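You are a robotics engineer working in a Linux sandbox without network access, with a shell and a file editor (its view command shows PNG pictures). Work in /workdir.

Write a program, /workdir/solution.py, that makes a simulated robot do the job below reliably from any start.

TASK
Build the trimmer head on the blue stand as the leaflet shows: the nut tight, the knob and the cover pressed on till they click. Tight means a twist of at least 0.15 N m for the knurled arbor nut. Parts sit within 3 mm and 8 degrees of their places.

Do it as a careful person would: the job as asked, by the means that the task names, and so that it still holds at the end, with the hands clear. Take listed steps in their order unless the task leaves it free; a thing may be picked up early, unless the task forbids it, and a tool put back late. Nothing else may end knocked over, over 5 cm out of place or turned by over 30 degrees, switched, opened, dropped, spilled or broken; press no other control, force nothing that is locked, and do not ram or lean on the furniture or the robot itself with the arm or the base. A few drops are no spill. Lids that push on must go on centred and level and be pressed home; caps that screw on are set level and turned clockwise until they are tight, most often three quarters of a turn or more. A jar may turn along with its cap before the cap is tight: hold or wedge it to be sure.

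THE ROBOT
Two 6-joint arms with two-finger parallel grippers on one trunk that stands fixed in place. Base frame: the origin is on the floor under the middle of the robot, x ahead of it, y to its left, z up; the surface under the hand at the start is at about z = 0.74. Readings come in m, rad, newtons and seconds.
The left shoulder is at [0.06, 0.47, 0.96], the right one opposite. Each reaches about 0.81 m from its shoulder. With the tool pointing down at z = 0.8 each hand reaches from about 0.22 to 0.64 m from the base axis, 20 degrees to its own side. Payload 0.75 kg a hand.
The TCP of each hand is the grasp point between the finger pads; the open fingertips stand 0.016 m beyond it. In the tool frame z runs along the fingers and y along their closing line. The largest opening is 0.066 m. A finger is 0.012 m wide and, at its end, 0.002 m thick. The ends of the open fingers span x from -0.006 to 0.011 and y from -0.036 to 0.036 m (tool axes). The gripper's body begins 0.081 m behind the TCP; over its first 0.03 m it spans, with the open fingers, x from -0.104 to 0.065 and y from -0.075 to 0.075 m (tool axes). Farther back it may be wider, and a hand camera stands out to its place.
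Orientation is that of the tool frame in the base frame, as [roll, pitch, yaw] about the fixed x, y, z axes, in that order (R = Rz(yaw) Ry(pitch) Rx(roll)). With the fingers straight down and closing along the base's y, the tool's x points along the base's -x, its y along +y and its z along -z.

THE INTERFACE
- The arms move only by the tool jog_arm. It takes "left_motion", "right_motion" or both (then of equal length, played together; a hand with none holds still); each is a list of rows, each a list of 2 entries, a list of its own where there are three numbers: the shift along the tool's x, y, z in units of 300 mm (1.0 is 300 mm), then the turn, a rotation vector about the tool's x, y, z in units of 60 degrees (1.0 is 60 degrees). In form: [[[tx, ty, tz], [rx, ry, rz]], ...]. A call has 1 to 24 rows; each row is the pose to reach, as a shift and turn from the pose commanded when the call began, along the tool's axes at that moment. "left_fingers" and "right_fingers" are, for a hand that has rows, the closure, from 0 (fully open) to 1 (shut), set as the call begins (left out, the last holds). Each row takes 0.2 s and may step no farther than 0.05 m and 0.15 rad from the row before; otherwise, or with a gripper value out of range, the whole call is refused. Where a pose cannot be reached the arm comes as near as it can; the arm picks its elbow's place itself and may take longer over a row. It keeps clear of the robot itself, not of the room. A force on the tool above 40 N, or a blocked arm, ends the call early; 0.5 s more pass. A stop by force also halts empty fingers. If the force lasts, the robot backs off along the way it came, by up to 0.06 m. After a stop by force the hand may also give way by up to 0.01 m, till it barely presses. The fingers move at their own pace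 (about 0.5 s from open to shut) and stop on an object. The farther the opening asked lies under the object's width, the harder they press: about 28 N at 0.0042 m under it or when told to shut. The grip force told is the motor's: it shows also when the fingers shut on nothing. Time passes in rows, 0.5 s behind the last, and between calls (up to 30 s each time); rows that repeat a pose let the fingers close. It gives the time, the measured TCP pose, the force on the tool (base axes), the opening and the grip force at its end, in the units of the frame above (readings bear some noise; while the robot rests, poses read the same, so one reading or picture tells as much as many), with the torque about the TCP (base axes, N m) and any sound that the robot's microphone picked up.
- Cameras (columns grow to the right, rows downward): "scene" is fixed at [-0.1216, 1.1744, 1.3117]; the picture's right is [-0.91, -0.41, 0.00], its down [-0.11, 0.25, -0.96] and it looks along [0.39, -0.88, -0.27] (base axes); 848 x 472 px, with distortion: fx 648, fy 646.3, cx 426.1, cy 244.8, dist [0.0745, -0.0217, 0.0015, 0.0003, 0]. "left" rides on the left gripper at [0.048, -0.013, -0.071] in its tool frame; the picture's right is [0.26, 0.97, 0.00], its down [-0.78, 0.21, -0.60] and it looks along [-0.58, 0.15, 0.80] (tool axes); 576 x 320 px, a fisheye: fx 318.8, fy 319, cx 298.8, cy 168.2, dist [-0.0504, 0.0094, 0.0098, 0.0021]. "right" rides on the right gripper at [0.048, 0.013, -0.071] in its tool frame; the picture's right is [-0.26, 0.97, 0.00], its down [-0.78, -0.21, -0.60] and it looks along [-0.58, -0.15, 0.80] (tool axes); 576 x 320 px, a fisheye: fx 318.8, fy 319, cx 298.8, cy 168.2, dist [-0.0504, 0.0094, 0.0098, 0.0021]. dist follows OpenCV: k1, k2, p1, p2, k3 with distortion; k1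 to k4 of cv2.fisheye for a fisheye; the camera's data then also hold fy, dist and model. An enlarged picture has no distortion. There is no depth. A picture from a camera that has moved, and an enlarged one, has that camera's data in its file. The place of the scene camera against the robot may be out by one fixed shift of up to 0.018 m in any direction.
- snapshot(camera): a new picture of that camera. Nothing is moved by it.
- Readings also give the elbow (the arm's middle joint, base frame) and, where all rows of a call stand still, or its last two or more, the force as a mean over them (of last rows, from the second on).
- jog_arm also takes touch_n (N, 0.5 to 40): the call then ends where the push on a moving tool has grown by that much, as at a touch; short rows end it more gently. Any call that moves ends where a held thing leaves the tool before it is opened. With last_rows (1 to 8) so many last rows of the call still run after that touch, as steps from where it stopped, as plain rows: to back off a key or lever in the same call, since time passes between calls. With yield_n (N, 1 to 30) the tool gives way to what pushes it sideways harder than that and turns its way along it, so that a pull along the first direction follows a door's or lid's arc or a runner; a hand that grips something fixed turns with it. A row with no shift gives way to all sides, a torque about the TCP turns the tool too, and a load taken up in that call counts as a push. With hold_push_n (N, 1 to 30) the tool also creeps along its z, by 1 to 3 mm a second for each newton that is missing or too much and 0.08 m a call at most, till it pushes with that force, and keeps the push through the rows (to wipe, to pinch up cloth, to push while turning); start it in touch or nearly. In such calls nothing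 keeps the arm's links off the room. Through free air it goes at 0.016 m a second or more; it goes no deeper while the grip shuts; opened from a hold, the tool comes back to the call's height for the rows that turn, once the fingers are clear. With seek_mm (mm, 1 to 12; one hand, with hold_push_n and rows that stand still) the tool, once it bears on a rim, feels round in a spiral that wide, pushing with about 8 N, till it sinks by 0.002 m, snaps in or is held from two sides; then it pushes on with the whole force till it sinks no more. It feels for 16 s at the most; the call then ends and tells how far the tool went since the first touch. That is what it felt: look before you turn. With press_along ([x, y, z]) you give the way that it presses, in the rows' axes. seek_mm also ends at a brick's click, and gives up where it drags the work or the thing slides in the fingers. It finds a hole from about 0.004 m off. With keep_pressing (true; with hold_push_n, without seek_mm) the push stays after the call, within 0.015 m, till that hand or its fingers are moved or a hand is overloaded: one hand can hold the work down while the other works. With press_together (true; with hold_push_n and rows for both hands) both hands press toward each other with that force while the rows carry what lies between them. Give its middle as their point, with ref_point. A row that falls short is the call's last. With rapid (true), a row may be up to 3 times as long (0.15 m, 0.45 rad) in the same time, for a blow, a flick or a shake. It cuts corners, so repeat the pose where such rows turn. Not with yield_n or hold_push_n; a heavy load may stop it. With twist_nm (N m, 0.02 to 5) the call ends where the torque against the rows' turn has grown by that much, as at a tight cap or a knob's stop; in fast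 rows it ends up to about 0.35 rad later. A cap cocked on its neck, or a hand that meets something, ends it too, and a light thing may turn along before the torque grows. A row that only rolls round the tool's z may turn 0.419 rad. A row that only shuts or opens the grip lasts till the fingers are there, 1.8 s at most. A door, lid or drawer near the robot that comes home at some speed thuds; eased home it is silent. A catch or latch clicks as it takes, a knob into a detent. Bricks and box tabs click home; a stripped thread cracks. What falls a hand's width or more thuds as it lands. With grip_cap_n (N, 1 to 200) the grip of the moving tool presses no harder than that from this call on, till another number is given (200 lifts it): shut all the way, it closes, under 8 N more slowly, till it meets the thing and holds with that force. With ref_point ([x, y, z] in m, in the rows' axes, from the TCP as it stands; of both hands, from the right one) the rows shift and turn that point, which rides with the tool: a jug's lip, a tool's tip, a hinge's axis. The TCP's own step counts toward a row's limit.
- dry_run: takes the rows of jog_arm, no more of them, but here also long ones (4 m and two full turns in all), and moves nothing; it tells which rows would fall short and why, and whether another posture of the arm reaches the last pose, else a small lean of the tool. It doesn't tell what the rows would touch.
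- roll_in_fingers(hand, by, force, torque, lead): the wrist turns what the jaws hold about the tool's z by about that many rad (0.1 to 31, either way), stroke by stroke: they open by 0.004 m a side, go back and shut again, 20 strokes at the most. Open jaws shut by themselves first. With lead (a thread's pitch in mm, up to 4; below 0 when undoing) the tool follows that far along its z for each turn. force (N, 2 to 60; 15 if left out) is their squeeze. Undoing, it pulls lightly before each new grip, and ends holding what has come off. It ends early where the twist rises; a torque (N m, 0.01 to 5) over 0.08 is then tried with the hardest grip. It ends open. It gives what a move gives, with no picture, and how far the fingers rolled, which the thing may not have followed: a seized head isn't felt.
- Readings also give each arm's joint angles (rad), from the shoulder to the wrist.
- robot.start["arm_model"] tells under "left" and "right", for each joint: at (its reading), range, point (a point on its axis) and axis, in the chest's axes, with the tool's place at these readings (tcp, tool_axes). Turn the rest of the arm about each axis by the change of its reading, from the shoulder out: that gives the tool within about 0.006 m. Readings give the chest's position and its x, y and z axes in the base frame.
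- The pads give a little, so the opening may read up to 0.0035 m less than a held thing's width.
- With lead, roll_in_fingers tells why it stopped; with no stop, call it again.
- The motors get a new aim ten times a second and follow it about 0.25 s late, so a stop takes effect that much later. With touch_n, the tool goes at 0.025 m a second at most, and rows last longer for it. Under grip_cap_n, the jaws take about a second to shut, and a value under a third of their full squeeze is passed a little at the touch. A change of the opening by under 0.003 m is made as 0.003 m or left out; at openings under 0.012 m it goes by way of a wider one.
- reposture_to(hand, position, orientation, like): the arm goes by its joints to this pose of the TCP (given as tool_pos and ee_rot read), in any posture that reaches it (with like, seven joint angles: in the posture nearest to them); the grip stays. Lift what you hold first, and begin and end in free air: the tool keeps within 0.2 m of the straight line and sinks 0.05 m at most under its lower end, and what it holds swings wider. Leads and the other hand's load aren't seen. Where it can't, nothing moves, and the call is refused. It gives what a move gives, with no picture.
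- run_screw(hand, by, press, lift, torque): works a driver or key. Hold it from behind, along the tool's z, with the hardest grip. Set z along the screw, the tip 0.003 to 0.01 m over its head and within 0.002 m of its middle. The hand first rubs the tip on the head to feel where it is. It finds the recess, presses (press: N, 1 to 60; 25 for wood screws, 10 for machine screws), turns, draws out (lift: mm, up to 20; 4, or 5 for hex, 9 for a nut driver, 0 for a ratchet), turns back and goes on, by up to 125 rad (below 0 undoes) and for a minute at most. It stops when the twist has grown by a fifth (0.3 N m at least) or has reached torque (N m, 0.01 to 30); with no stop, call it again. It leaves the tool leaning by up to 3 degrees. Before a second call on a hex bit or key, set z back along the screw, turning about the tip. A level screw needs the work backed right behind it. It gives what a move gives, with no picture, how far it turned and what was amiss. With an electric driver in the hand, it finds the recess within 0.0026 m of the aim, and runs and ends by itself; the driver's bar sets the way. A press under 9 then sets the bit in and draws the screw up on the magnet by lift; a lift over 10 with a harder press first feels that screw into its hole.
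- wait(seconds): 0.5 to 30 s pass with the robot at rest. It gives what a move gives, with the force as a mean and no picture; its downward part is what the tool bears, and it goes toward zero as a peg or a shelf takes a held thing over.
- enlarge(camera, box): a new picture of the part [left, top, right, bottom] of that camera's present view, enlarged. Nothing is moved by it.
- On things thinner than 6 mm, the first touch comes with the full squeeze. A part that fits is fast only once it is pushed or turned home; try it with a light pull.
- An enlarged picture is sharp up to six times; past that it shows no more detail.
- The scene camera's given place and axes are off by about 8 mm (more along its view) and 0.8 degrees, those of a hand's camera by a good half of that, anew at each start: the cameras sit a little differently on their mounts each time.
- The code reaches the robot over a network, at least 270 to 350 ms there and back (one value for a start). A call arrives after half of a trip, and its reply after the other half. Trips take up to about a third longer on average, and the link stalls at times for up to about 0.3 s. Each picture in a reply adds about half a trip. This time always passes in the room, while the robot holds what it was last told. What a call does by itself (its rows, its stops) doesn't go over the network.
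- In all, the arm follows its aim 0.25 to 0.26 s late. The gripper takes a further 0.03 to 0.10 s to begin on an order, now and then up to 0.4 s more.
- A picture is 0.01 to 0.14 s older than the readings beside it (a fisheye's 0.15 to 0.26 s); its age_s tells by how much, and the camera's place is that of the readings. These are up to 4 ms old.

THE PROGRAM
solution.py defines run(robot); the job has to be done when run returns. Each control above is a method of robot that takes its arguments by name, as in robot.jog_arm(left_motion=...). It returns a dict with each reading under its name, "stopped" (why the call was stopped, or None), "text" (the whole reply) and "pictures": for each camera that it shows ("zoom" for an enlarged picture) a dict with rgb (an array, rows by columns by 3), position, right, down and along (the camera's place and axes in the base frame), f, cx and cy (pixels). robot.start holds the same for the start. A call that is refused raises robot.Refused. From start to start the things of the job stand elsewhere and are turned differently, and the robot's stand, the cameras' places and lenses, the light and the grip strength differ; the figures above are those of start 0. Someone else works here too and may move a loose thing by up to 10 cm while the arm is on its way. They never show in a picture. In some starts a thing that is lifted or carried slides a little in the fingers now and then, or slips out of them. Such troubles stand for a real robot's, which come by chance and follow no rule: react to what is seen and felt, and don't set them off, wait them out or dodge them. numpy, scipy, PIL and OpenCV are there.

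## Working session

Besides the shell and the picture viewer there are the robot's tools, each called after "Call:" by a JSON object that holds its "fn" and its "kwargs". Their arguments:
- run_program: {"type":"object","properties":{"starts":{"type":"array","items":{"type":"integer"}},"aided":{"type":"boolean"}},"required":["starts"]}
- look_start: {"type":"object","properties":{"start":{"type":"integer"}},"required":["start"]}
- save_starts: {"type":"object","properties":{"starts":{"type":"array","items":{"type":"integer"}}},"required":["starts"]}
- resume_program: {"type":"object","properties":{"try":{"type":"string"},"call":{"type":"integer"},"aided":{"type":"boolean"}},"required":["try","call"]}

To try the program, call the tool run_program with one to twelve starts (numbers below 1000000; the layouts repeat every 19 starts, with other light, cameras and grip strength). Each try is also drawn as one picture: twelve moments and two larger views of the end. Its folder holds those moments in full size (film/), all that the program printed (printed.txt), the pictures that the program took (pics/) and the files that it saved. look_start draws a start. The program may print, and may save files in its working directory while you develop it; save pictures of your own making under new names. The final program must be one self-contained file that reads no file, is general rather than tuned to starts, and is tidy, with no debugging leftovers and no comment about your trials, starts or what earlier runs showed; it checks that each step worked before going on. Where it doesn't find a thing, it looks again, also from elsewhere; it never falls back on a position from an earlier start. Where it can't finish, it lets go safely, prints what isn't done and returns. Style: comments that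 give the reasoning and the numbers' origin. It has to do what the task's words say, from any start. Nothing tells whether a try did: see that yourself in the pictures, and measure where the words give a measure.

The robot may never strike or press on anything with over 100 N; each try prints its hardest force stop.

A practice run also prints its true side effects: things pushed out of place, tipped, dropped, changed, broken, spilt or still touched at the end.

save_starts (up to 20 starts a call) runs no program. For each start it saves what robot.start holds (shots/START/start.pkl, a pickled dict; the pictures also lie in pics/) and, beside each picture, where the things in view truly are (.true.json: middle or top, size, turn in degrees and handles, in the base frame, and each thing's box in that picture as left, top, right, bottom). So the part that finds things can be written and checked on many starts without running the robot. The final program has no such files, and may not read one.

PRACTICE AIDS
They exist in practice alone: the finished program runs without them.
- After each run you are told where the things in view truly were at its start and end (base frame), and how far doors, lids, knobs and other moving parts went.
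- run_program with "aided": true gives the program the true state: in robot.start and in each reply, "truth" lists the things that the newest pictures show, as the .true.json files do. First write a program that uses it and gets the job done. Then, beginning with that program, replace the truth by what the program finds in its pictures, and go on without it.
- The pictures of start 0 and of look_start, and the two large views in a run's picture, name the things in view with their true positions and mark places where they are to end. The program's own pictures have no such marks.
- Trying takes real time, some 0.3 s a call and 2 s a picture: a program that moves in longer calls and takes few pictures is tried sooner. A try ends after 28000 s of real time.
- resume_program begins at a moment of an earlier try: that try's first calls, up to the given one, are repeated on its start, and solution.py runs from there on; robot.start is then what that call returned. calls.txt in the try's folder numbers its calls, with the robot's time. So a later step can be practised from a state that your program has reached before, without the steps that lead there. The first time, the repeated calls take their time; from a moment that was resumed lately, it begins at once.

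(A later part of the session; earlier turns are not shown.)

```bash
cd /workdir && wc -l src/* && cat src/70_bench.py
```

```text
   110 src/00_head.py
   150 src/10_shape.py
   222 src/15_parts.py
   264 src/20_fit.py
    95 src/25_colour.py
   404 src/30_arm.py
    52 src/40_calibrate.py
    96 src/50_terrain.py
   178 src/60_plan.py
   312 src/70_bench.py
   355 src/80_job.py
  2238 total

# --------------------------------------------------------------- what lies on the bench

LEAFLET = [HOUSING, WASHER, NUT, EYELET, EYELET, SPRING, SPOOL, KNOB, COVER]
RIVALS = {NUT: [EYELET], EYELET: [NUT], WASHER: [SPRING]}   # whose picture a model may also fit
# The stand is looked at from these (distance, turn, lean), which move every joint.
CALIBRATION_VIEWS = [(0.26, 0, 0), (0.22, -1.1, -0.15), (0.24, -0.6, 0.2),
                     (0.22, 0, -0.4), (0.24, 0.6, 0.2), (0.22, 1.1, -0.15)]


class Thing:
    """A part, or the stand with what sits on it, and where it was last seen."""

    def __init__(self, shape):
        self.shape = shape
        self.T = self.near = None   # its pose, or while that is unknown, a point near it
        self.ends = 0.0             # the evidence so far that its ends are as T has them
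        self.fast = False           # it has clicked, or is tight
        self.failures = 0           # to seat it with the present grip
        self.missed = []            # hand poses at which it could not be gripped

    @property
    def middle(self):
        return self.shape.middle(self.T)

    def lose(self, T):
        self.T, self.near, self.ends = None, self.shape.middle(T), 0.0

    def told_apart(self, T, before, view, screens):
        """Of the poses that look like T, the one that agrees with the pose before. Where this
        view hardly shows which end is which, the earlier ones decide."""
        shape = self.shape
        if shape.ends_alike:
            T = shape.flipped(T) if T[:3, 2] @ before[:3, 2] < 0 else T
            tumbled = between(T[:3, 2], before[:3, 2]) > 40 * DEG
            # A clear view of an end gives 30 to 50.
            self.ends = min(self.ends, 20) * (not tumbled) + end_evidence(view, shape, T, screens)
            if self.ends < 0:
                T, self.ends = shape.flipped(T), -self.ends
        return T if shape.either_end else shape.nearest(T, before)


class Bench:
    """Finds the things with the hand cameras, and keeps the hands clear of them."""

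    def __init__(self, robot):
        self.arms = [Arm(robot, side) for side in ("left", "right")]
        self.busy = None            # the arm that is not parked
        self.head = Thing(Head([(STAND, np.eye(4))]))
        self.loose = [Thing(shape) for shape in LEAFLET]
        self.boards, self.battens = [], []
        self.outline = np.zeros((0, 3))     # points round all that was seen of the work

    @property
    def holder(self):
        return next((arm for arm in self.arms if arm.load), None)

    def lying(self):
        return [thing for thing in [self.head] + self.loose if all(thing is not arm.load for arm in self.arms)]

    def known(self, but=None):
        return [(thing.shape, thing.T) for thing in self.lying() if thing.T is not None and thing is not but]

    def members(self, but=None):
        return [(shape, self.head.T @ T) for shape, T in self.head.shape.members
                if self.head.T is not None and shape is not but]

    def terrain(self, but=None, more=()):
        return Terrain([*self.boards, *self.battens, *self.known(but), *more], self.outline)

    def on_head(self, point):
        return self.head.T is not None and norm((point - self.head.middle)[:2]) < STAND.radius + 0.01

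    def levels(self, thing, point):
        """The heights on which a thing that is seen near this point may rest."""
        if thing is self.head:
            return [TABLE]
        if self.on_head(point):
            return list(TABLE + np.arange(0, self.head.shape.height + 0.004, 0.008))
        return [TABLE, BOARD_TOP] + [BOARD_TOP + BATTEN.height] * (thing.shape is WASHER)

    def note(self, thing, T):
        thing.T = T
        rim = np.array([thing.shape.radius * flat(k * np.pi / 6) for k in range(12)])
        self.outline = np.vstack([self.outline, thing.middle + rim])

    # --- getting about

    def nearest_arm(self, point):
        return min(self.arms, key=lambda arm: (arm.load is not None, arm.distance(point)))

    def park(self):
        if self.busy:
            self.busy.travel(self.busy.parked(), self.terrain())
        self.busy = None

    def move(self, arm, T):
        """One arm works at a time; the other waits by its shoulder."""
        if self.busy is not arm:
            self.park()
        self.busy = arm
        arm.travel(T, self.terrain())

    def hover(self, arm, T):
        """Moves to T, or as far above it as is needed to be clear of everything."""
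        self.move(arm, arm.drawn_in(raised(T, arm.headroom(T[None], self.terrain())[0]), 0.585))
        if not arm.load:
            arm.grip(OPEN)

    # --- finding

    def get_bearings(self):
        """Finds the stand and calibrates both arms on it."""
        sightings, fingers, stay = [], {}, 0
        for arm in self.arms:
            fingers[arm] = self.find_fingers(arm)
            for distance, turn, lean in CALIBRATION_VIEWS * 3:
                if self.head.T is None:
                    self.find_stand(arm)
                    stay += 1
                self.hover(arm, arm.gaze(self.head.middle, distance, turn, lean))
                view = arm.look(self.head.middle, 0.09)
                # Before its calibration an arm may be wrong by 3 cm.
                ray = unit(self.head.middle - view.eye[:3, 3])
                guesses = [shift(*ray * error) @ self.head.T for error in np.linspace(-0.03, 0.03, 13)]
                fit = search(view, STAND, guesses, 0.04, (0.02, 0.06), arm.screens())
                if fit.score < STAND.sure:
                    self.head.lose(self.head.T)
                    continue
                sightings.append((arm, arm.q, inv(view.eye) @ fit.T, stay))
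                misfits = calibrate(sightings, fingers)
                self.outline = self.outline[:0]
                self.note(self.head, arm.eye() @ sightings[-1][2])
                good = [s for s, misfit in zip(sightings, misfits) if misfit < 1.6 * MM]
                if sum(s[0] is arm for s in good) >= len(CALIBRATION_VIEWS):
                    sightings = good
                    break
            else:
                raise Trouble(f"the {arm.side} camera's views of the stand do not agree")
        calibrate(sightings, fingers)

    def find_fingers(self, arm):
        """The black fingers need a light background, so the hand tries several places."""
        for lean, y in product((0.2, -0.2), (0.13, 0.2, 0.05, 0.27)):
            self.hover(arm, pose(hand_down(0.35 * arm.mirror, lean), (0.33, -y * arm.mirror, TABLE + 0.29)))
            fit = fit_fingers(arm)
            if fit.score > 0.6:
                return fit.T
        raise Trouble(f"the {arm.side} camera does not make out its fingers")

    def find_stand(self, arm):
        """Scans the middle of the table, with an arm that need not be calibrated yet."""
        targets = [np.array([x, y, TABLE]) for x in (0.45, 0.33) for y in (0, -0.2, 0.2)]
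        for target in [self.head.near] * (self.head.near is not None) + targets:
            self.hover(arm, arm.gaze(target, 0.42, off=0.36))
            clues = sorted(arm.glance().clues(STAND), key=lambda clue: 0.6 * norm(clue[1] - target) - clue[0])
            for _, point in clues[:2]:
                view, levels = arm.look(point, 0.11), TABLE + np.linspace(-0.045, 0.045, 11)
                fit = identify(view, self.head.shape, point, 0.05, levels, arm.screens())
                if fit.score > STAND.sure and fit.count > 150:
                    return self.note(self.head, fit.T)
        raise Trouble("the stand is nowhere to be seen")

    def glance_at(self, point, turn, distance=0.38):
        arm = self.nearest_arm(point)
        self.hover(arm, arm.gaze(np.r_[point[:2], TABLE], distance, turn, -0.15, off=0.42))
        return arm.glance()

    def survey(self):
        """Finds the boards, which lie to either side of the stand, and then the parts."""
        glances = []
        for side in 1, -1:
            target = beside = self.head.middle + [0, 0.22 * side, 0]
            for count, turn in enumerate((0, -0.7, 0.7, -0.35, 0.35), 1):
                glances.append(self.glance_at(target, turn))
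                lead, T = find_board(glances, self.head.middle, side)
                if lead > 0.4 and count >= 3:
                    break
                # What a glance misses lies behind the fingers, nearer to the robot.
                target = T[:3, 3] if lead > 0.08 else beside - [0.1, 0, 0]
            if lead > 0.2:
                self.boards.append((BOARD, T))
                self.outline = np.vstack([self.outline, apply(T, BOARD.skin[::41])])
        self.follow_clues(glances)
        for shape, T in self.known():
            if shape is WASHER and shape.middle(T)[2] > BOARD_TOP + 5 * MM and self.boards:
                board = min((at for _, at in self.boards), key=lambda at: norm((at - T)[:3, 3]))
                self.battens = [(BATTEN, pose(board[:3, :3], (*T[:2, 3], BOARD_TOP)))]

    def find_missing(self):
        """Looks where a lost thing was last seen, then all over the work, from ever other sides."""
        for thing in self.lying():
            targets = [T[:3, 3] for _, T in self.boards]
            targets += [np.mean(self.outline, 0) + [x, y, 0] for x in (-0.08, 0.08) for y in (0, -0.35, 0.35)]
            for turn, target in product((0, -0.9, 0.9), [thing.near] * (thing.near is not None) + targets):
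                if thing.T is None:
                    self.follow_clues([self.glance_at(target, turn)])
            if thing.T is None:
                raise Trouble(f"the {thing.shape.name} is nowhere to be seen")

    def follow_clues(self, glances):
        """Takes a close look at the likeliest patches of each missing thing's colour."""
        terrain = self.terrain()

        def promise(thing, strength, point):
            astray = max(terrain.outside[terrain.cells(point)] - 0.04, 0)
            nearby = 0 if thing.near is None else max(0.2 - norm((point - thing.near)[:2]), 0)
            return strength - 3 * astray + nearby

        # Big things first: once they are known, they give no false clues to small ones.
        for thing in sorted(self.lying(), key=lambda thing: -thing.shape.radius):
            clues = [(promise(thing, *clue), clue[1]) for glance in glances if thing.T is None
                     for clue in glance.clues(thing.shape, self.known())]
            if thing.T is None and thing.near is not None and self.on_head(thing.near):
                clues.append((0.15, self.head.T[:3, 3] + 0.045 * UP))    # grey on grey gives no clue
            tried = []
            for chance, point in sorted(clues, key=lambda clue: -clue[0]):
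                if thing.T is not None or chance < 0.02 or len(tried) > len(glances) // 2 + 2:
                    break
                if all(norm(point - other) > 0.015 for other in tried):
                    tried.append(point)
                    self.examine(thing, point)

    def examine(self, thing, point):
        arm, shape = self.nearest_arm(point), thing.shape
        self.hover(arm, arm.gaze(point, 0.17 + shape.extent))
        radius, levels = max(0.025, 0.85 * shape.radius), self.levels(thing, point)
        view, screens = arm.look(point, shape.extent + radius), arm.screens() + self.known()
        fit = identify(view, shape, point, radius, levels, screens)
        middle = shape.middle(fit.T)
        known_already = any(other.colour == shape.colour and norm(other.middle(T) - middle) < 0.009
                            for other, T in self.known() + self.members())
        if fit.score < shape.sure or known_already:
            return
        if all(identify(view, rival, middle, 0.006, levels, screens).evidence < fit.evidence
               for rival in RIVALS.get(shape, ())):
            self.note(thing, settled(view, shape, fit.T, levels[:3], screens))

    # --- looking again

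    def see(self, arm, thing, radius):
        """Measures a thing's pose anew from where the arm is; someone may have moved it."""
        shape, levels, others = thing.shape, self.levels(thing, thing.middle), self.known(thing)
        if thing is self.head:
            guests = [(guest, inv(thing.T) @ T) for guest, T in others if self.on_head(T[:3, 3])]
            others = [(other, T) for other, T in others if not self.on_head(T[:3, 3])]
            shape = Head(shape.members, guests)
        view, screens = arm.look(shape.middle(thing.T), shape.extent + radius), arm.screens() + others
        fit = search(view, shape, [thing.T], radius, (0.004, 0.05), screens)
        if not arm.load:    # a part in the hand hides too much of what shows the turn
            fit = best_turned(view, shape, fit, screens, 10)
        if fit.score < shape.sure + 0.15:
            anew = identify(view, shape, shape.middle(thing.T), radius + 0.015, levels, screens)
            if anew.score > fit.score + 0.05 and anew.evidence > 0.8 * fit.evidence:
                fit = anew
        # A thing that is found where it was needs less proof than one that seems to have moved.
        if fit.score < shape.sure + (0.05 if norm(shape.middle(fit.T) - thing.middle) > 0.01 else -0.08):
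            thing.lose(thing.T)
            raise Trouble(f"the {shape.name} is not where it was")
        T = thing.told_apart(fit.T, thing.T, view, screens)
        self.note(thing, settled(view, shape, T, levels[:3], screens))

    def see_member(self, arm, shape):
        """Measures the head's pose by one of its parts, which sits on it with some play."""
        place = self.head.shape.place(shape)
        T = self.head.T @ place
        view = arm.look(shape.middle(T), shape.extent + 0.004)
        fit = search(view, shape, [T], 3 * MM, (MM, 0.02), arm.screens() + self.members(shape))
        if fit.score > shape.sure:
            self.head.T = fit.T @ inv(place)

    def see_held(self, arm):
        """Measures how the part lies in the fingers; it may have slid, or swung between the pads."""
        shape, T = arm.load.shape, arm.tips() @ arm.hold
        view, screens = arm.look(shape.middle(T), shape.extent + 0.008), arm.screens()[:1]
        pivot = arm.tips() @ shift(z=-4 * MM)
        guesses = [pivot @ pose(rot([0, angle, 0]), (0, 0, z)) @ inv(pivot) @ T
                   for angle in np.linspace(-0.6, 0.6, 13) for z in (0, 4 * MM)]
        fit = search(view, shape, [T], 4 * MM, (2 * MM, 0.05), screens)
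        if fit.score < shape.sure + 0.2:
            swung = search(view, shape, guesses, 8 * MM, (3 * MM, 0.08), screens)
            fit = swung if swung.evidence > fit.evidence else fit
        if fit.score > shape.sure - 0.15:
            arm.hold = inv(arm.tips()) @ arm.load.told_apart(fit.T, T, view, screens)

    def inspect(self, thing, radius=0.015):
        arm = self.nearest_arm(thing.middle)
        on_head = self.on_head(thing.middle)
        if on_head and self.busy and not self.busy.load and self.busy.distance(thing.middle) < 0.66:
            arm = self.busy
        self.hover(arm, arm.gaze(self.head.middle, 0.22, lean=-0.1) if on_head else
                   arm.gaze(thing.middle, 0.17 + thing.shape.extent))
        if on_head and thing is not self.head:
            before = self.head.T
            self.see(arm, self.head, 0.015)
            thing.T = self.head.T @ inv(before) @ thing.T
        self.see(arm, thing, radius)

    def see_before(self, arm, thing, T, back):
        """Looks at a thing from as near to the hand's working pose T as has it in sight, so that
        the arm's errors are the same in seeing and in working."""
        poses = np.array([T @ shift(z=-back - more) for more in (0, 0.03, 0.06, 0.1)]
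                         + [arm.gaze(thing.middle, 0.2)])
        poses = np.array([arm.drawn_in(at, 0.585) for at in lifted(poses, arm.headroom(poses, self.terrain()))])
        camera = inv(arm.tips()) @ arm.eye()
        free = free_pixels(arm.lens, camera, [(Fingers(OPEN), np.eye(4))])
        points = apply(thing.T, thing.shape.lumps[0][::5])
        seen = sampled(free, np.array([fisheye(arm.lens, at @ camera, points) for at in poses])).mean(1)
        away = np.linalg.norm((poses - T)[:, :3, 3], axis=1) + [0, 0, 0, 0, 0.2]
        self.hover(arm, poses[np.argmax(np.minimum(seen, 0.7) - away + arm.postures(poses)[2])])
        self.see(arm, thing, 0.008)
```

```bash
cd /workdir && cat src/25_colour.py src/20_fit.py
```

```text
# ------------------------------------------------------------------- clues by colour

# Tests on a pixel's log red / green (r), log blue / green (b) and log brightness (v), each less
# that of the wooden table, which takes out the light and the camera's cast. The bounds lie
# midway between the values measured on the parts and on what is round them.
COLOURS = {
    "wood": lambda r, b, v: np.hypot(r, b) < 0.1,
    "green": lambda r, b, v: (r + b / 2 < -0.105) & (r > -0.36) & (b > 0.1) & (b < 0.29) & (v > -0.5),
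    "blue": lambda r, b, v: (r < -0.3) & (b > 0.42),
    "purple": lambda r, b, v: (r > -0.05) & (b > 0.48),
    "brass": lambda r, b, v: b < -0.2,
    "grey": lambda r, b, v: (b > 0.285) & (b < 0.43) & (r > -0.3) & (r < -0.1) & (v > -1.1),
    "black": lambda r, b, v: (b > 0.2) & (r < -0.1) & (v < -0.5),
    "wire": lambda r, b, v: (np.abs(v - cv2.medianBlur(v, 5)) > 0.05) & (r < 0) & (b > 0) & (b < 0.43),
}
CELL = 0.002
GRID = np.mgrid[0.15:0.9:CELL, -0.75:0.75:CELL].transpose(1, 2, 0)     # the table, seen from above


def fisheye(lens, eye, points):
    """Where points lie in a hand camera's whole picture."""
    c = apply(inv(eye), points)
    aside = np.linalg.norm(c[..., :2], axis=-1, keepdims=True) + 1e-12
    angle = np.minimum(np.arctan2(aside, c[..., 2:]), 1.4)
    bent = angle * np.polyval(list(lens["dist"])[::-1] + [1], angle ** 2)
    return [lens["cx"], lens["cy"]] + lens["f"] * bent * c[..., :2] / aside


def free_pixels(lens, eye, screens, margin=6):
    """The part of a hand camera's whole picture that these (shape, pose) pairs leave free."""
    free = np.ones(lens["rgb"].shape[:2], np.uint8)
    for shape, T in screens:
        for lump in shape.lumps:
            cv2.fillConvexPoly(free, cv2.convexHull(fisheye(lens, eye, apply(T, lump)).astype(np.int32)), 0)
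    return cv2.erode(free, disc(margin))


def sampled(mask, pixels):
    return cv2.remap(mask.astype(np.float32), pixels.astype(np.float32), None, cv2.INTER_LINEAR)


class Glance:
    """A hand camera's whole picture, for finding where to look closer."""

    def __init__(self, picture, eye, screens):
        self.lens, self.eye = picture, eye
        log = np.log(cv2.GaussianBlur(picture["rgb"], (0, 0), 0.6).astype(np.float32) + 8)
        tints = np.array([log[..., 0] - log[..., 1], log[..., 2] - log[..., 1], log.mean(2)])
        unclipped = picture["rgb"].max(2) < 235
        wood = (tints[0] > 0.1) & (tints[1] < -0.2) & (tints[1] > -0.7) & unclipped
        usual = np.array([0.2, -0.34, 5.0], np.float32)
        self.tints = tints - (np.median(tints[:, wood], 1) if wood.mean() > 0.015 else usual)[:, None, None]
        self.free = free_pixels(picture, eye, screens)

    def from_above(self, colour, z, known=()):
        """Where on the level plane at z the picture shows that colour (None: anything)."""
        mask = self.free * free_pixels(self.lens, self.eye, known, 2)
        if colour:
            mask *= COLOURS[colour](*self.tints)
        if colour == "green":   # the white leaflet takes on that tint where it is overexposed
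            mask *= self.lens["rgb"].max(2) < 250
        return sampled(mask, fisheye(self.lens, self.eye, np.dstack([GRID, np.full(GRID.shape[:2], z)])))

    def clues(self, shape, known=()):
        """Patches of the part's colour and size that belong to nothing known, as (strength,
        point); a full one has 0.45."""
        z = TABLE + 5 * MM + min(shape.height / 2, 0.02) * (shape.colour != "blue")
        patch = self.from_above(shape.colour, z, known)
        if shape.colour in ("blue", "wire"):    # fills in the stand's grey hub and the spring's bore
            patch = cv2.morphologyEx(patch, cv2.MORPH_CLOSE, disc(0.5 * shape.radius / CELL))
        size = 0.6 * shape.extent / CELL
        match = cv2.GaussianBlur(patch, (0, 0), size) - cv2.GaussianBlur(patch, (0, 0), 2 * size)
        peaks = (match == cv2.dilate(match, disc(4))) & (match > 0.04)
        return [(float(strength), np.r_[xy, z]) for strength, xy in zip(match[peaks], GRID[peaks])]


def disc(radius):
    return cv2.getStructuringElement(cv2.MORPH_ELLIPSE, (2 * int(radius) + 1,) * 2)


def find_board(glances, stand, side):
    """The pose to the stand's left (side 1) or right at which a board covers the most green and
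    the least wood, as (green's lead, pose). A board with its parts on it has 0.45 or more."""
    green, wood, seen = (sum(glance.from_above(colour, BOARD_TOP) for glance in glances)
                         for colour in ("green", "wood", None))
    lead = (green - wood) / np.maximum(seen, 1)
    allowed = (np.linalg.norm(GRID - stand[:2], axis=2) < 0.4) & (side * (GRID[..., 1] - stand[1]) > 0.03)
    around = np.dstack([*np.mgrid[-75:76, -75:76] * CELL / MM, np.ones((151, 151))])
    options = []
    for angle in np.arange(0, np.pi, 2 * DEG):
        covered = BOARD.holds(apply(spin(-angle), around)).astype(np.float32)
        shares = cv2.filter2D(lead, -1, covered / covered.sum(), borderType=cv2.BORDER_CONSTANT)[allowed]
        options.append((shares.max(), shift(*GRID[allowed][shares.argmax()], TABLE) @ spin(angle)))
    return max(options, key=lambda option: option[0])

# ---------------------------------------------------------------------- edge fitting

class View:
    """An enlarged (pinhole) picture; eye is the camera's pose: x right, y down, z along."""

    def __init__(self, picture, eye):
        self.rgb = np.ascontiguousarray(picture["rgb"])
        self.f, self.centre = picture["f"], np.array([picture["cx"], picture["cy"]])
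        self.eye = eye
        self.size = self.rgb.shape[0]
        # On a log scale an edge in the shade or on the black spool counts like one in the light.
        self.log = np.log(self.rgb.astype(np.float32) + 25)
        self._slopes = {}

    def project(self, points):
        c = apply(inv(self.eye), points)
        return self.centre + self.f * c[..., :2] / np.maximum(c[..., 2:], 1e-3)

    def shows(self, uv, margin=4):
        return ((uv > margin) & (uv < self.size - 1 - margin)).all(-1)

    def slopes(self, blur):
        """The picture's gradients, and the strength that grain alone gives them."""
        if blur not in self._slopes:
            soft = cv2.GaussianBlur(self.log, (0, 0), blur)
            gx = cv2.Sobel(soft, cv2.CV_32F, 1, 0, scale=1 / 8)
            gy = cv2.Sobel(soft, cv2.CV_32F, 0, 1, scale=1 / 8)
            grain = float(np.median(np.linalg.norm(gx[::4, ::4], axis=2)))
            self._slopes[blur] = gx, gy, grain
        return self._slopes[blur]

    def crossings(self, uv, normals, reach):
        """Up to six edges along each normal: their offsets (px) and how clear they are (0 to 1)."""
        gx, gy, grain = self.slopes(1.0)
        t = np.arange(-reach - 1, reach + 2)
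        along = np.c_[-normals[:, 1], normals[:, 0]]
        sx = sy = 0
        for side in (-2.0, 0.0, 2.0):   # a short stretch of the edge averages the grain out
            at = (uv + side * along)[:, None] + t[None, :, None] * normals[:, None]
            at = at.astype(np.float32)
            sx = sx + cv2.remap(gx, at, None, cv2.INTER_LINEAR) / 3
            sy = sy + cv2.remap(gy, at, None, cv2.INTER_LINEAR) / 3
        nx, ny = normals[:, 0, None, None], normals[:, 1, None, None]
        across = np.linalg.norm(sx * nx + sy * ny, axis=2)
        askew = np.linalg.norm(sy * nx - sx * ny, axis=2)
        a, b, c = across[:, :-2], across[:, 1:-1], across[:, 2:]
        strength = np.where((b >= a) & (b > c), np.maximum(b - 2 * askew[:, 1:-1], 0), 0)
        offset = t[1:-1] + 0.5 * (a - c) / np.minimum(a - 2 * b + c, -1e-9)
        best = np.argsort(-strength, axis=1)[:, :6]
        strength = np.take_along_axis(strength, best, 1)
        level = 0.008 + 1.5 * grain
        return np.take_along_axis(offset, best, 1), strength ** 2 / (strength ** 2 + level ** 2)

    @cached_property
    def maps(self):
        """For 12 directions of an edge's normal, at a quarter size: is such an edge near?"""
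        gx, gy, grain = self.slopes(1.5)
        xx, yy, xy = (gx * gx).sum(2), (gy * gy).sum(2), (gx * gy).sum(2)
        angle, strength = 0.5 * np.arctan2(2 * xy, xx - yy), np.sqrt(xx + yy)
        grid = np.mgrid[:self.size, :self.size][::-1].astype(np.float32)
        step = np.array([np.cos(angle), np.sin(angle)])
        ridge = np.ones(strength.shape, bool)
        for side in (-1, 1):
            ridge &= strength >= cv2.remap(strength, *(grid + side * step), cv2.INTER_LINEAR)
        clear = ridge * strength ** 2 / (strength ** 2 + (0.012 + 2 * grain) ** 2)
        n, maps = self.size // 4, []
        for k in range(12):
            like = np.exp(-0.5 * (wrap(angle - k * np.pi / 12, np.pi) / 0.2) ** 2)
            small = (clear * like)[:4 * n, :4 * n].reshape(n, 4, n, 4).max((1, 3)).astype(np.float32)
            near, far = cv2.dilate(small, np.ones((3, 3))), cv2.dilate(small, np.ones((5, 5)))
            maps.append(np.pad(0.3 * small + 0.4 * near + 0.3 * far, MAP_RIM))
        return maps


MAP_RIM = 60        # cells of padding, which let an outline slide over the picture's border
RAY_STEPS = np.r_[np.arange(0.7, 12, 0.7), np.arange(12, 100, 1.8)]   # mm; no wall is under 2 mm


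def seen_edges(view, shape, T, screens=()):
    """The edge points of shape at T that neither it nor a screen (shape, pose) hides."""
    eye = apply(inv(T), view.eye[:3, 3]) / MM
    P, D = shape.edges(eye)
    keep = view.shows(view.project(apply(T, P * MM)))
    P, D = P[keep], D[keep]
    toward = (eye - P) / np.linalg.norm(eye - P, axis=1, keepdims=True)
    rays = P[:, None] + RAY_STEPS[None, :, None] * toward[:, None]
    # An edge that points at the camera shrinks to a dot.
    hidden = shape.hides(rays, -0.25).any(1) | (np.abs((D * toward).sum(1)) > 0.97)
    P, D, toward = P[~hidden], D[~hidden], toward[~hidden]
    # A ring seen edge-on stacks many points on one line; points within 0.9 mm count once.
    cells = np.round(view.project(apply(T, P * MM)) * norm(eye) / view.f / 0.9)
    keep = np.sort(np.unique(cells @ [1, 1e4], return_index=True)[1])
    P, D, toward = P[keep], D[keep], toward[keep]
    steps = np.r_[RAY_STEPS, np.arange(100, norm(eye), 3)]
    for other, at in screens:
        into = inv(at) @ T
        start, way = apply(into, P * MM) / MM, toward @ into[:3, :3].T
        aside = np.cross(UP * other.height / 2 / MM - start, way)
        hidden = np.linalg.norm(aside, axis=1) < other.extent / MM + 1
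        rays = start[hidden, None] + steps[None, :, None] * way[hidden, None]
        short = steps < np.linalg.norm(eye - P[hidden], axis=1, keepdims=True) - 20
        hidden[hidden] = (other.hides(rays, 0.3) & short).any(1)
        P, D, toward = P[~hidden], D[~hidden], toward[~hidden]
    return P * MM, D


def outline(view, T, P, D):
    uv = view.project(apply(T, P))
    d = view.project(apply(T, P + 1e-4 * D)) - uv
    d /= np.maximum(np.linalg.norm(d, axis=1, keepdims=True), 1e-9)
    return uv, np.c_[-d[:, 1], d[:, 0]]


class Fit:
    """A fitted pose, and how well the picture bears out each visible edge point (0 to 1)."""

    def __init__(self, T, support=()):
        self.T, self.count = T, len(support)
        self.score = float(np.sum(support)) / (self.count + 10)     # a few points prove little
        self.evidence = float(np.sum(support)) - 0.25 * self.count  # what is beyond chance


def firmness(shift_sd, tilt_sd, turn_sd, axis=UP):
    """Information matrix of a pose known to these spreads; turn is about axis."""
    along = np.outer(axis, axis)
    info = np.zeros((6, 6))
    info[:3, :3] = np.eye(3) / np.square(shift_sd)
    info[3:, 3:] = (np.eye(3) - along) / tilt_sd ** 2 + along / turn_sd ** 2
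    return info


def refine(view, shape, T, prior, screens=(), reaches=(14, 7, 4, 3)):
    """Gauss-Newton on the distances between the model's edges and the picture's, which are
    sought within ever fewer pixels."""
    anchor = T
    for reach in reaches:
        P, D = seen_edges(view, shape, T, screens)
        if len(P) < 12:
            return Fit(T)
        uv, normals = outline(view, T, P, D)
        offsets, clear = view.crossings(uv, normals, reach)
        for spread in (reach / 2, reach / 2.6, reach / 3.3):
            W = apply(T, P)
            c = apply(inv(view.eye), W)
            pull = np.c_[normals, -(normals * c[:, :2]).sum(1) / c[:, 2]] * (view.f / c[:, 2:])
            pull = pull @ view.eye[:3, :3].T
            J = np.c_[pull, np.cross(W - T[:3, 3], pull)]
            miss = offsets - ((view.project(W) - uv) * normals).sum(1)[:, None]
            like = clear * np.exp(-0.5 * (miss / spread) ** 2)
            pick = like.argmax(1)[:, None]
            miss, like = np.take_along_axis(miss, pick, 1)[:, 0], np.take_along_axis(like, pick, 1)[:, 0]
            # Neighbouring points share their errors, so each counts as 2.5 spreads unsure.
            w = like / (2.5 * spread) ** 2
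            info = J.T @ (w[:, None] * J)
            T = nudged(T, np.linalg.solve(info + prior, J.T @ (w * miss) + prior @ gap(T, anchor)))
    miss = offsets - ((view.project(apply(T, P)) - uv) * normals).sum(1)[:, None]
    return Fit(T, (clear * np.exp(-0.5 * (miss / 1.3) ** 2)).max(1))


def slide(view, shape, T, radius, screens=()):
    """Shifts the model's outline over the picture by up to radius (m); gives the best
    match and the pose moved there, across the line of sight."""
    P, D = seen_edges(view, shape, T, screens)
    if len(P) < 12:
        return 0.0, T
    step = max(1, len(P) // 250)
    uv, normals = outline(view, T, P[::step], D[::step])
    depth = apply(inv(view.eye), T[:3, 3])[2]
    n = min(int(radius * view.f / depth / 4) + 1, MAP_RIM)
    bins = np.round(np.arctan2(normals[:, 1], normals[:, 0]) / np.pi * 12).astype(int) % 12
    total = np.zeros((2 * n + 1, 2 * n + 1), np.float32)
    for (x, y), k in zip((uv // 4).astype(int) + MAP_RIM - n, bins):
        total += view.maps[k][y:y + 2 * n + 1, x:x + 2 * n + 1]
    y, x = np.unravel_index(total.argmax(), total.shape)
    move = view.eye[:3, :2] @ np.array([x - n, y - n]) * 4 * depth / view.f
    return float(total[y, x]) / (len(uv) + 10), pose(T[:3, :3], T[:3, 3] + move)


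def search(view, shape, guesses, radius, spreads, screens=(), tries=4):
    """The best fit within radius of any guessed pose; spreads are of their distance and tilt."""
    slid = sorted((slide(view, shape, T, radius, screens) for T in guesses), key=lambda s: -s[0])
    fits = [refine(view, shape, T, prior_for(shape, T, *spreads), screens) for _, T in slid[:tries]]
    if isinstance(shape, Head):     # where most of it is hidden, its last few edges fit any rim
        return max(fits, key=lambda fit: (fit.score - 0.4) * fit.count)
    return max(fits, key=lambda fit: fit.score)


def prior_for(shape, T, shift_sd, turn_sd):
    """The picture tells nothing of a plain round part's turn, so that is pinned."""
    return firmness(shift_sd, turn_sd, 2 * turn_sd if shape.fold else 1e-3, T[:3, 2])


def resting_turns(shape):
    """Turns to every way in which a part may rest on a flat top. Rests that differ only in
    which end is which look so much alike that one of them will do."""
    spins = np.arange(6) * np.pi / 3 if shape is SPRING else [0]
    return [rot(UP * k * np.pi / 12) @ R @ rot(UP * turn) for R in shape.rests[::2] for turn in spins
            for k in range(12 if shape is EYELET or R is not UPRIGHT else 1)]


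def leaning_turns(shape):
    """Turns to every tilt in which a part may come to lean on something."""
    step = 22.5 if shape is EYELET else 15 if len(shape.rests) > 1 else 11
    spins = np.arange(0, 180, step) * DEG if shape is EYELET else [0]
    return [rot(flat(way) * tilt) @ rot(UP * turn)
            for tilt in np.arange(step, 91 if len(shape.rests) > 1 else 34, step) * DEG
            for way in np.arange(0, 2 * np.pi, step * DEG / np.sin(tilt)) for turn in spins]


def best_turned(view, shape, fit, screens, margin):
    """Rings fit at any turn; this finds the one at which the key, slots or coils fit too."""
    if shape is EYELET or not shape.fold:
        return fit
    guesses = [fit.T @ spin(turn * DEG) for turn in range(0, 360 // shape.fold, 10 if shape is SPRING else 5)]
    turned = search(view, shape, guesses, 3 * MM, (0.004, 0.05), screens)
    return turned if turned.evidence > fit.evidence + margin else fit


def identify(view, shape, point, radius, levels, screens):
    """Fits a part of unknown pose that is seen near point and rests at one of these heights."""
    eye = view.eye[:3, 3]
    ray = (point - eye) / (point - eye)[2]
    # Sliding an outline keeps its perspective, which for a tall thing changes within 2 cm.
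    steps = np.linspace(-radius, radius, 7) if shape.height > 0.06 else [0]

    def best_of(turns):
        guesses = [shape.centred(R, eye + ray * (level + shape.drop(R) - eye[2]) + [x, y, 0])
                   for R, level, x, y in product(turns, levels, steps, steps)]
        fit = search(view, shape, guesses, radius / np.sqrt(len(steps)), (0.004, 0.1), screens, tries=6)
        if shape.ends_alike and end_evidence(view, shape, fit.T, screens) < 0:
            fit = refine(view, shape, shape.flipped(fit.T), firmness(0.002, 0.1, 0.1), screens, (4, 3))
        return best_turned(view, shape, fit, screens, 0)

    fit = best_of(resting_turns(shape))
    if fit.score < shape.sure + 0.22 and not isinstance(shape, Head):
        # Seen edge-on, a washer would fit any seam of the table.
        leaning = best_of([R for R in leaning_turns(shape)
                           if shape is not WASHER or abs(R[:, 2] @ unit(ray)) > 0.5])
        if leaning.score > fit.score + 0.06:
            return leaning
    return fit


def settled(view, shape, T, levels, screens):
    """A fitted pose, bettered by knowing that a part which seems to lie flat does so, and
    most likely on one of the levels."""
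    flat_down = shape.rested(T)
    if flat_down is None:
        return T
    middle = shape.middle(flat_down)
    ray = middle - view.eye[:3, 3]
    miss = min((level + shape.drop(flat_down[:3, :3]) - middle[2] for level in levels), key=abs)
    if abs(miss) < 3 * MM:
        flat_down = shift(*ray * miss / ray[2]) @ flat_down
    return refine(view, shape, flat_down, firmness([0.005, 0.005, MM], 0.003, 0.03), screens, (5, 3)).T


def end_evidence(view, shape, T, screens):
    """Above 0 if the picture shows the part's ends as T has them, below 0 if swapped."""
    as_is, swapped = [refine(view, shape, at, firmness(MM, 0.02, 0.02), screens, (4, 3))
                      for at in (T, shape.flipped(T))]
    return as_is.evidence - swapped.evidence
```

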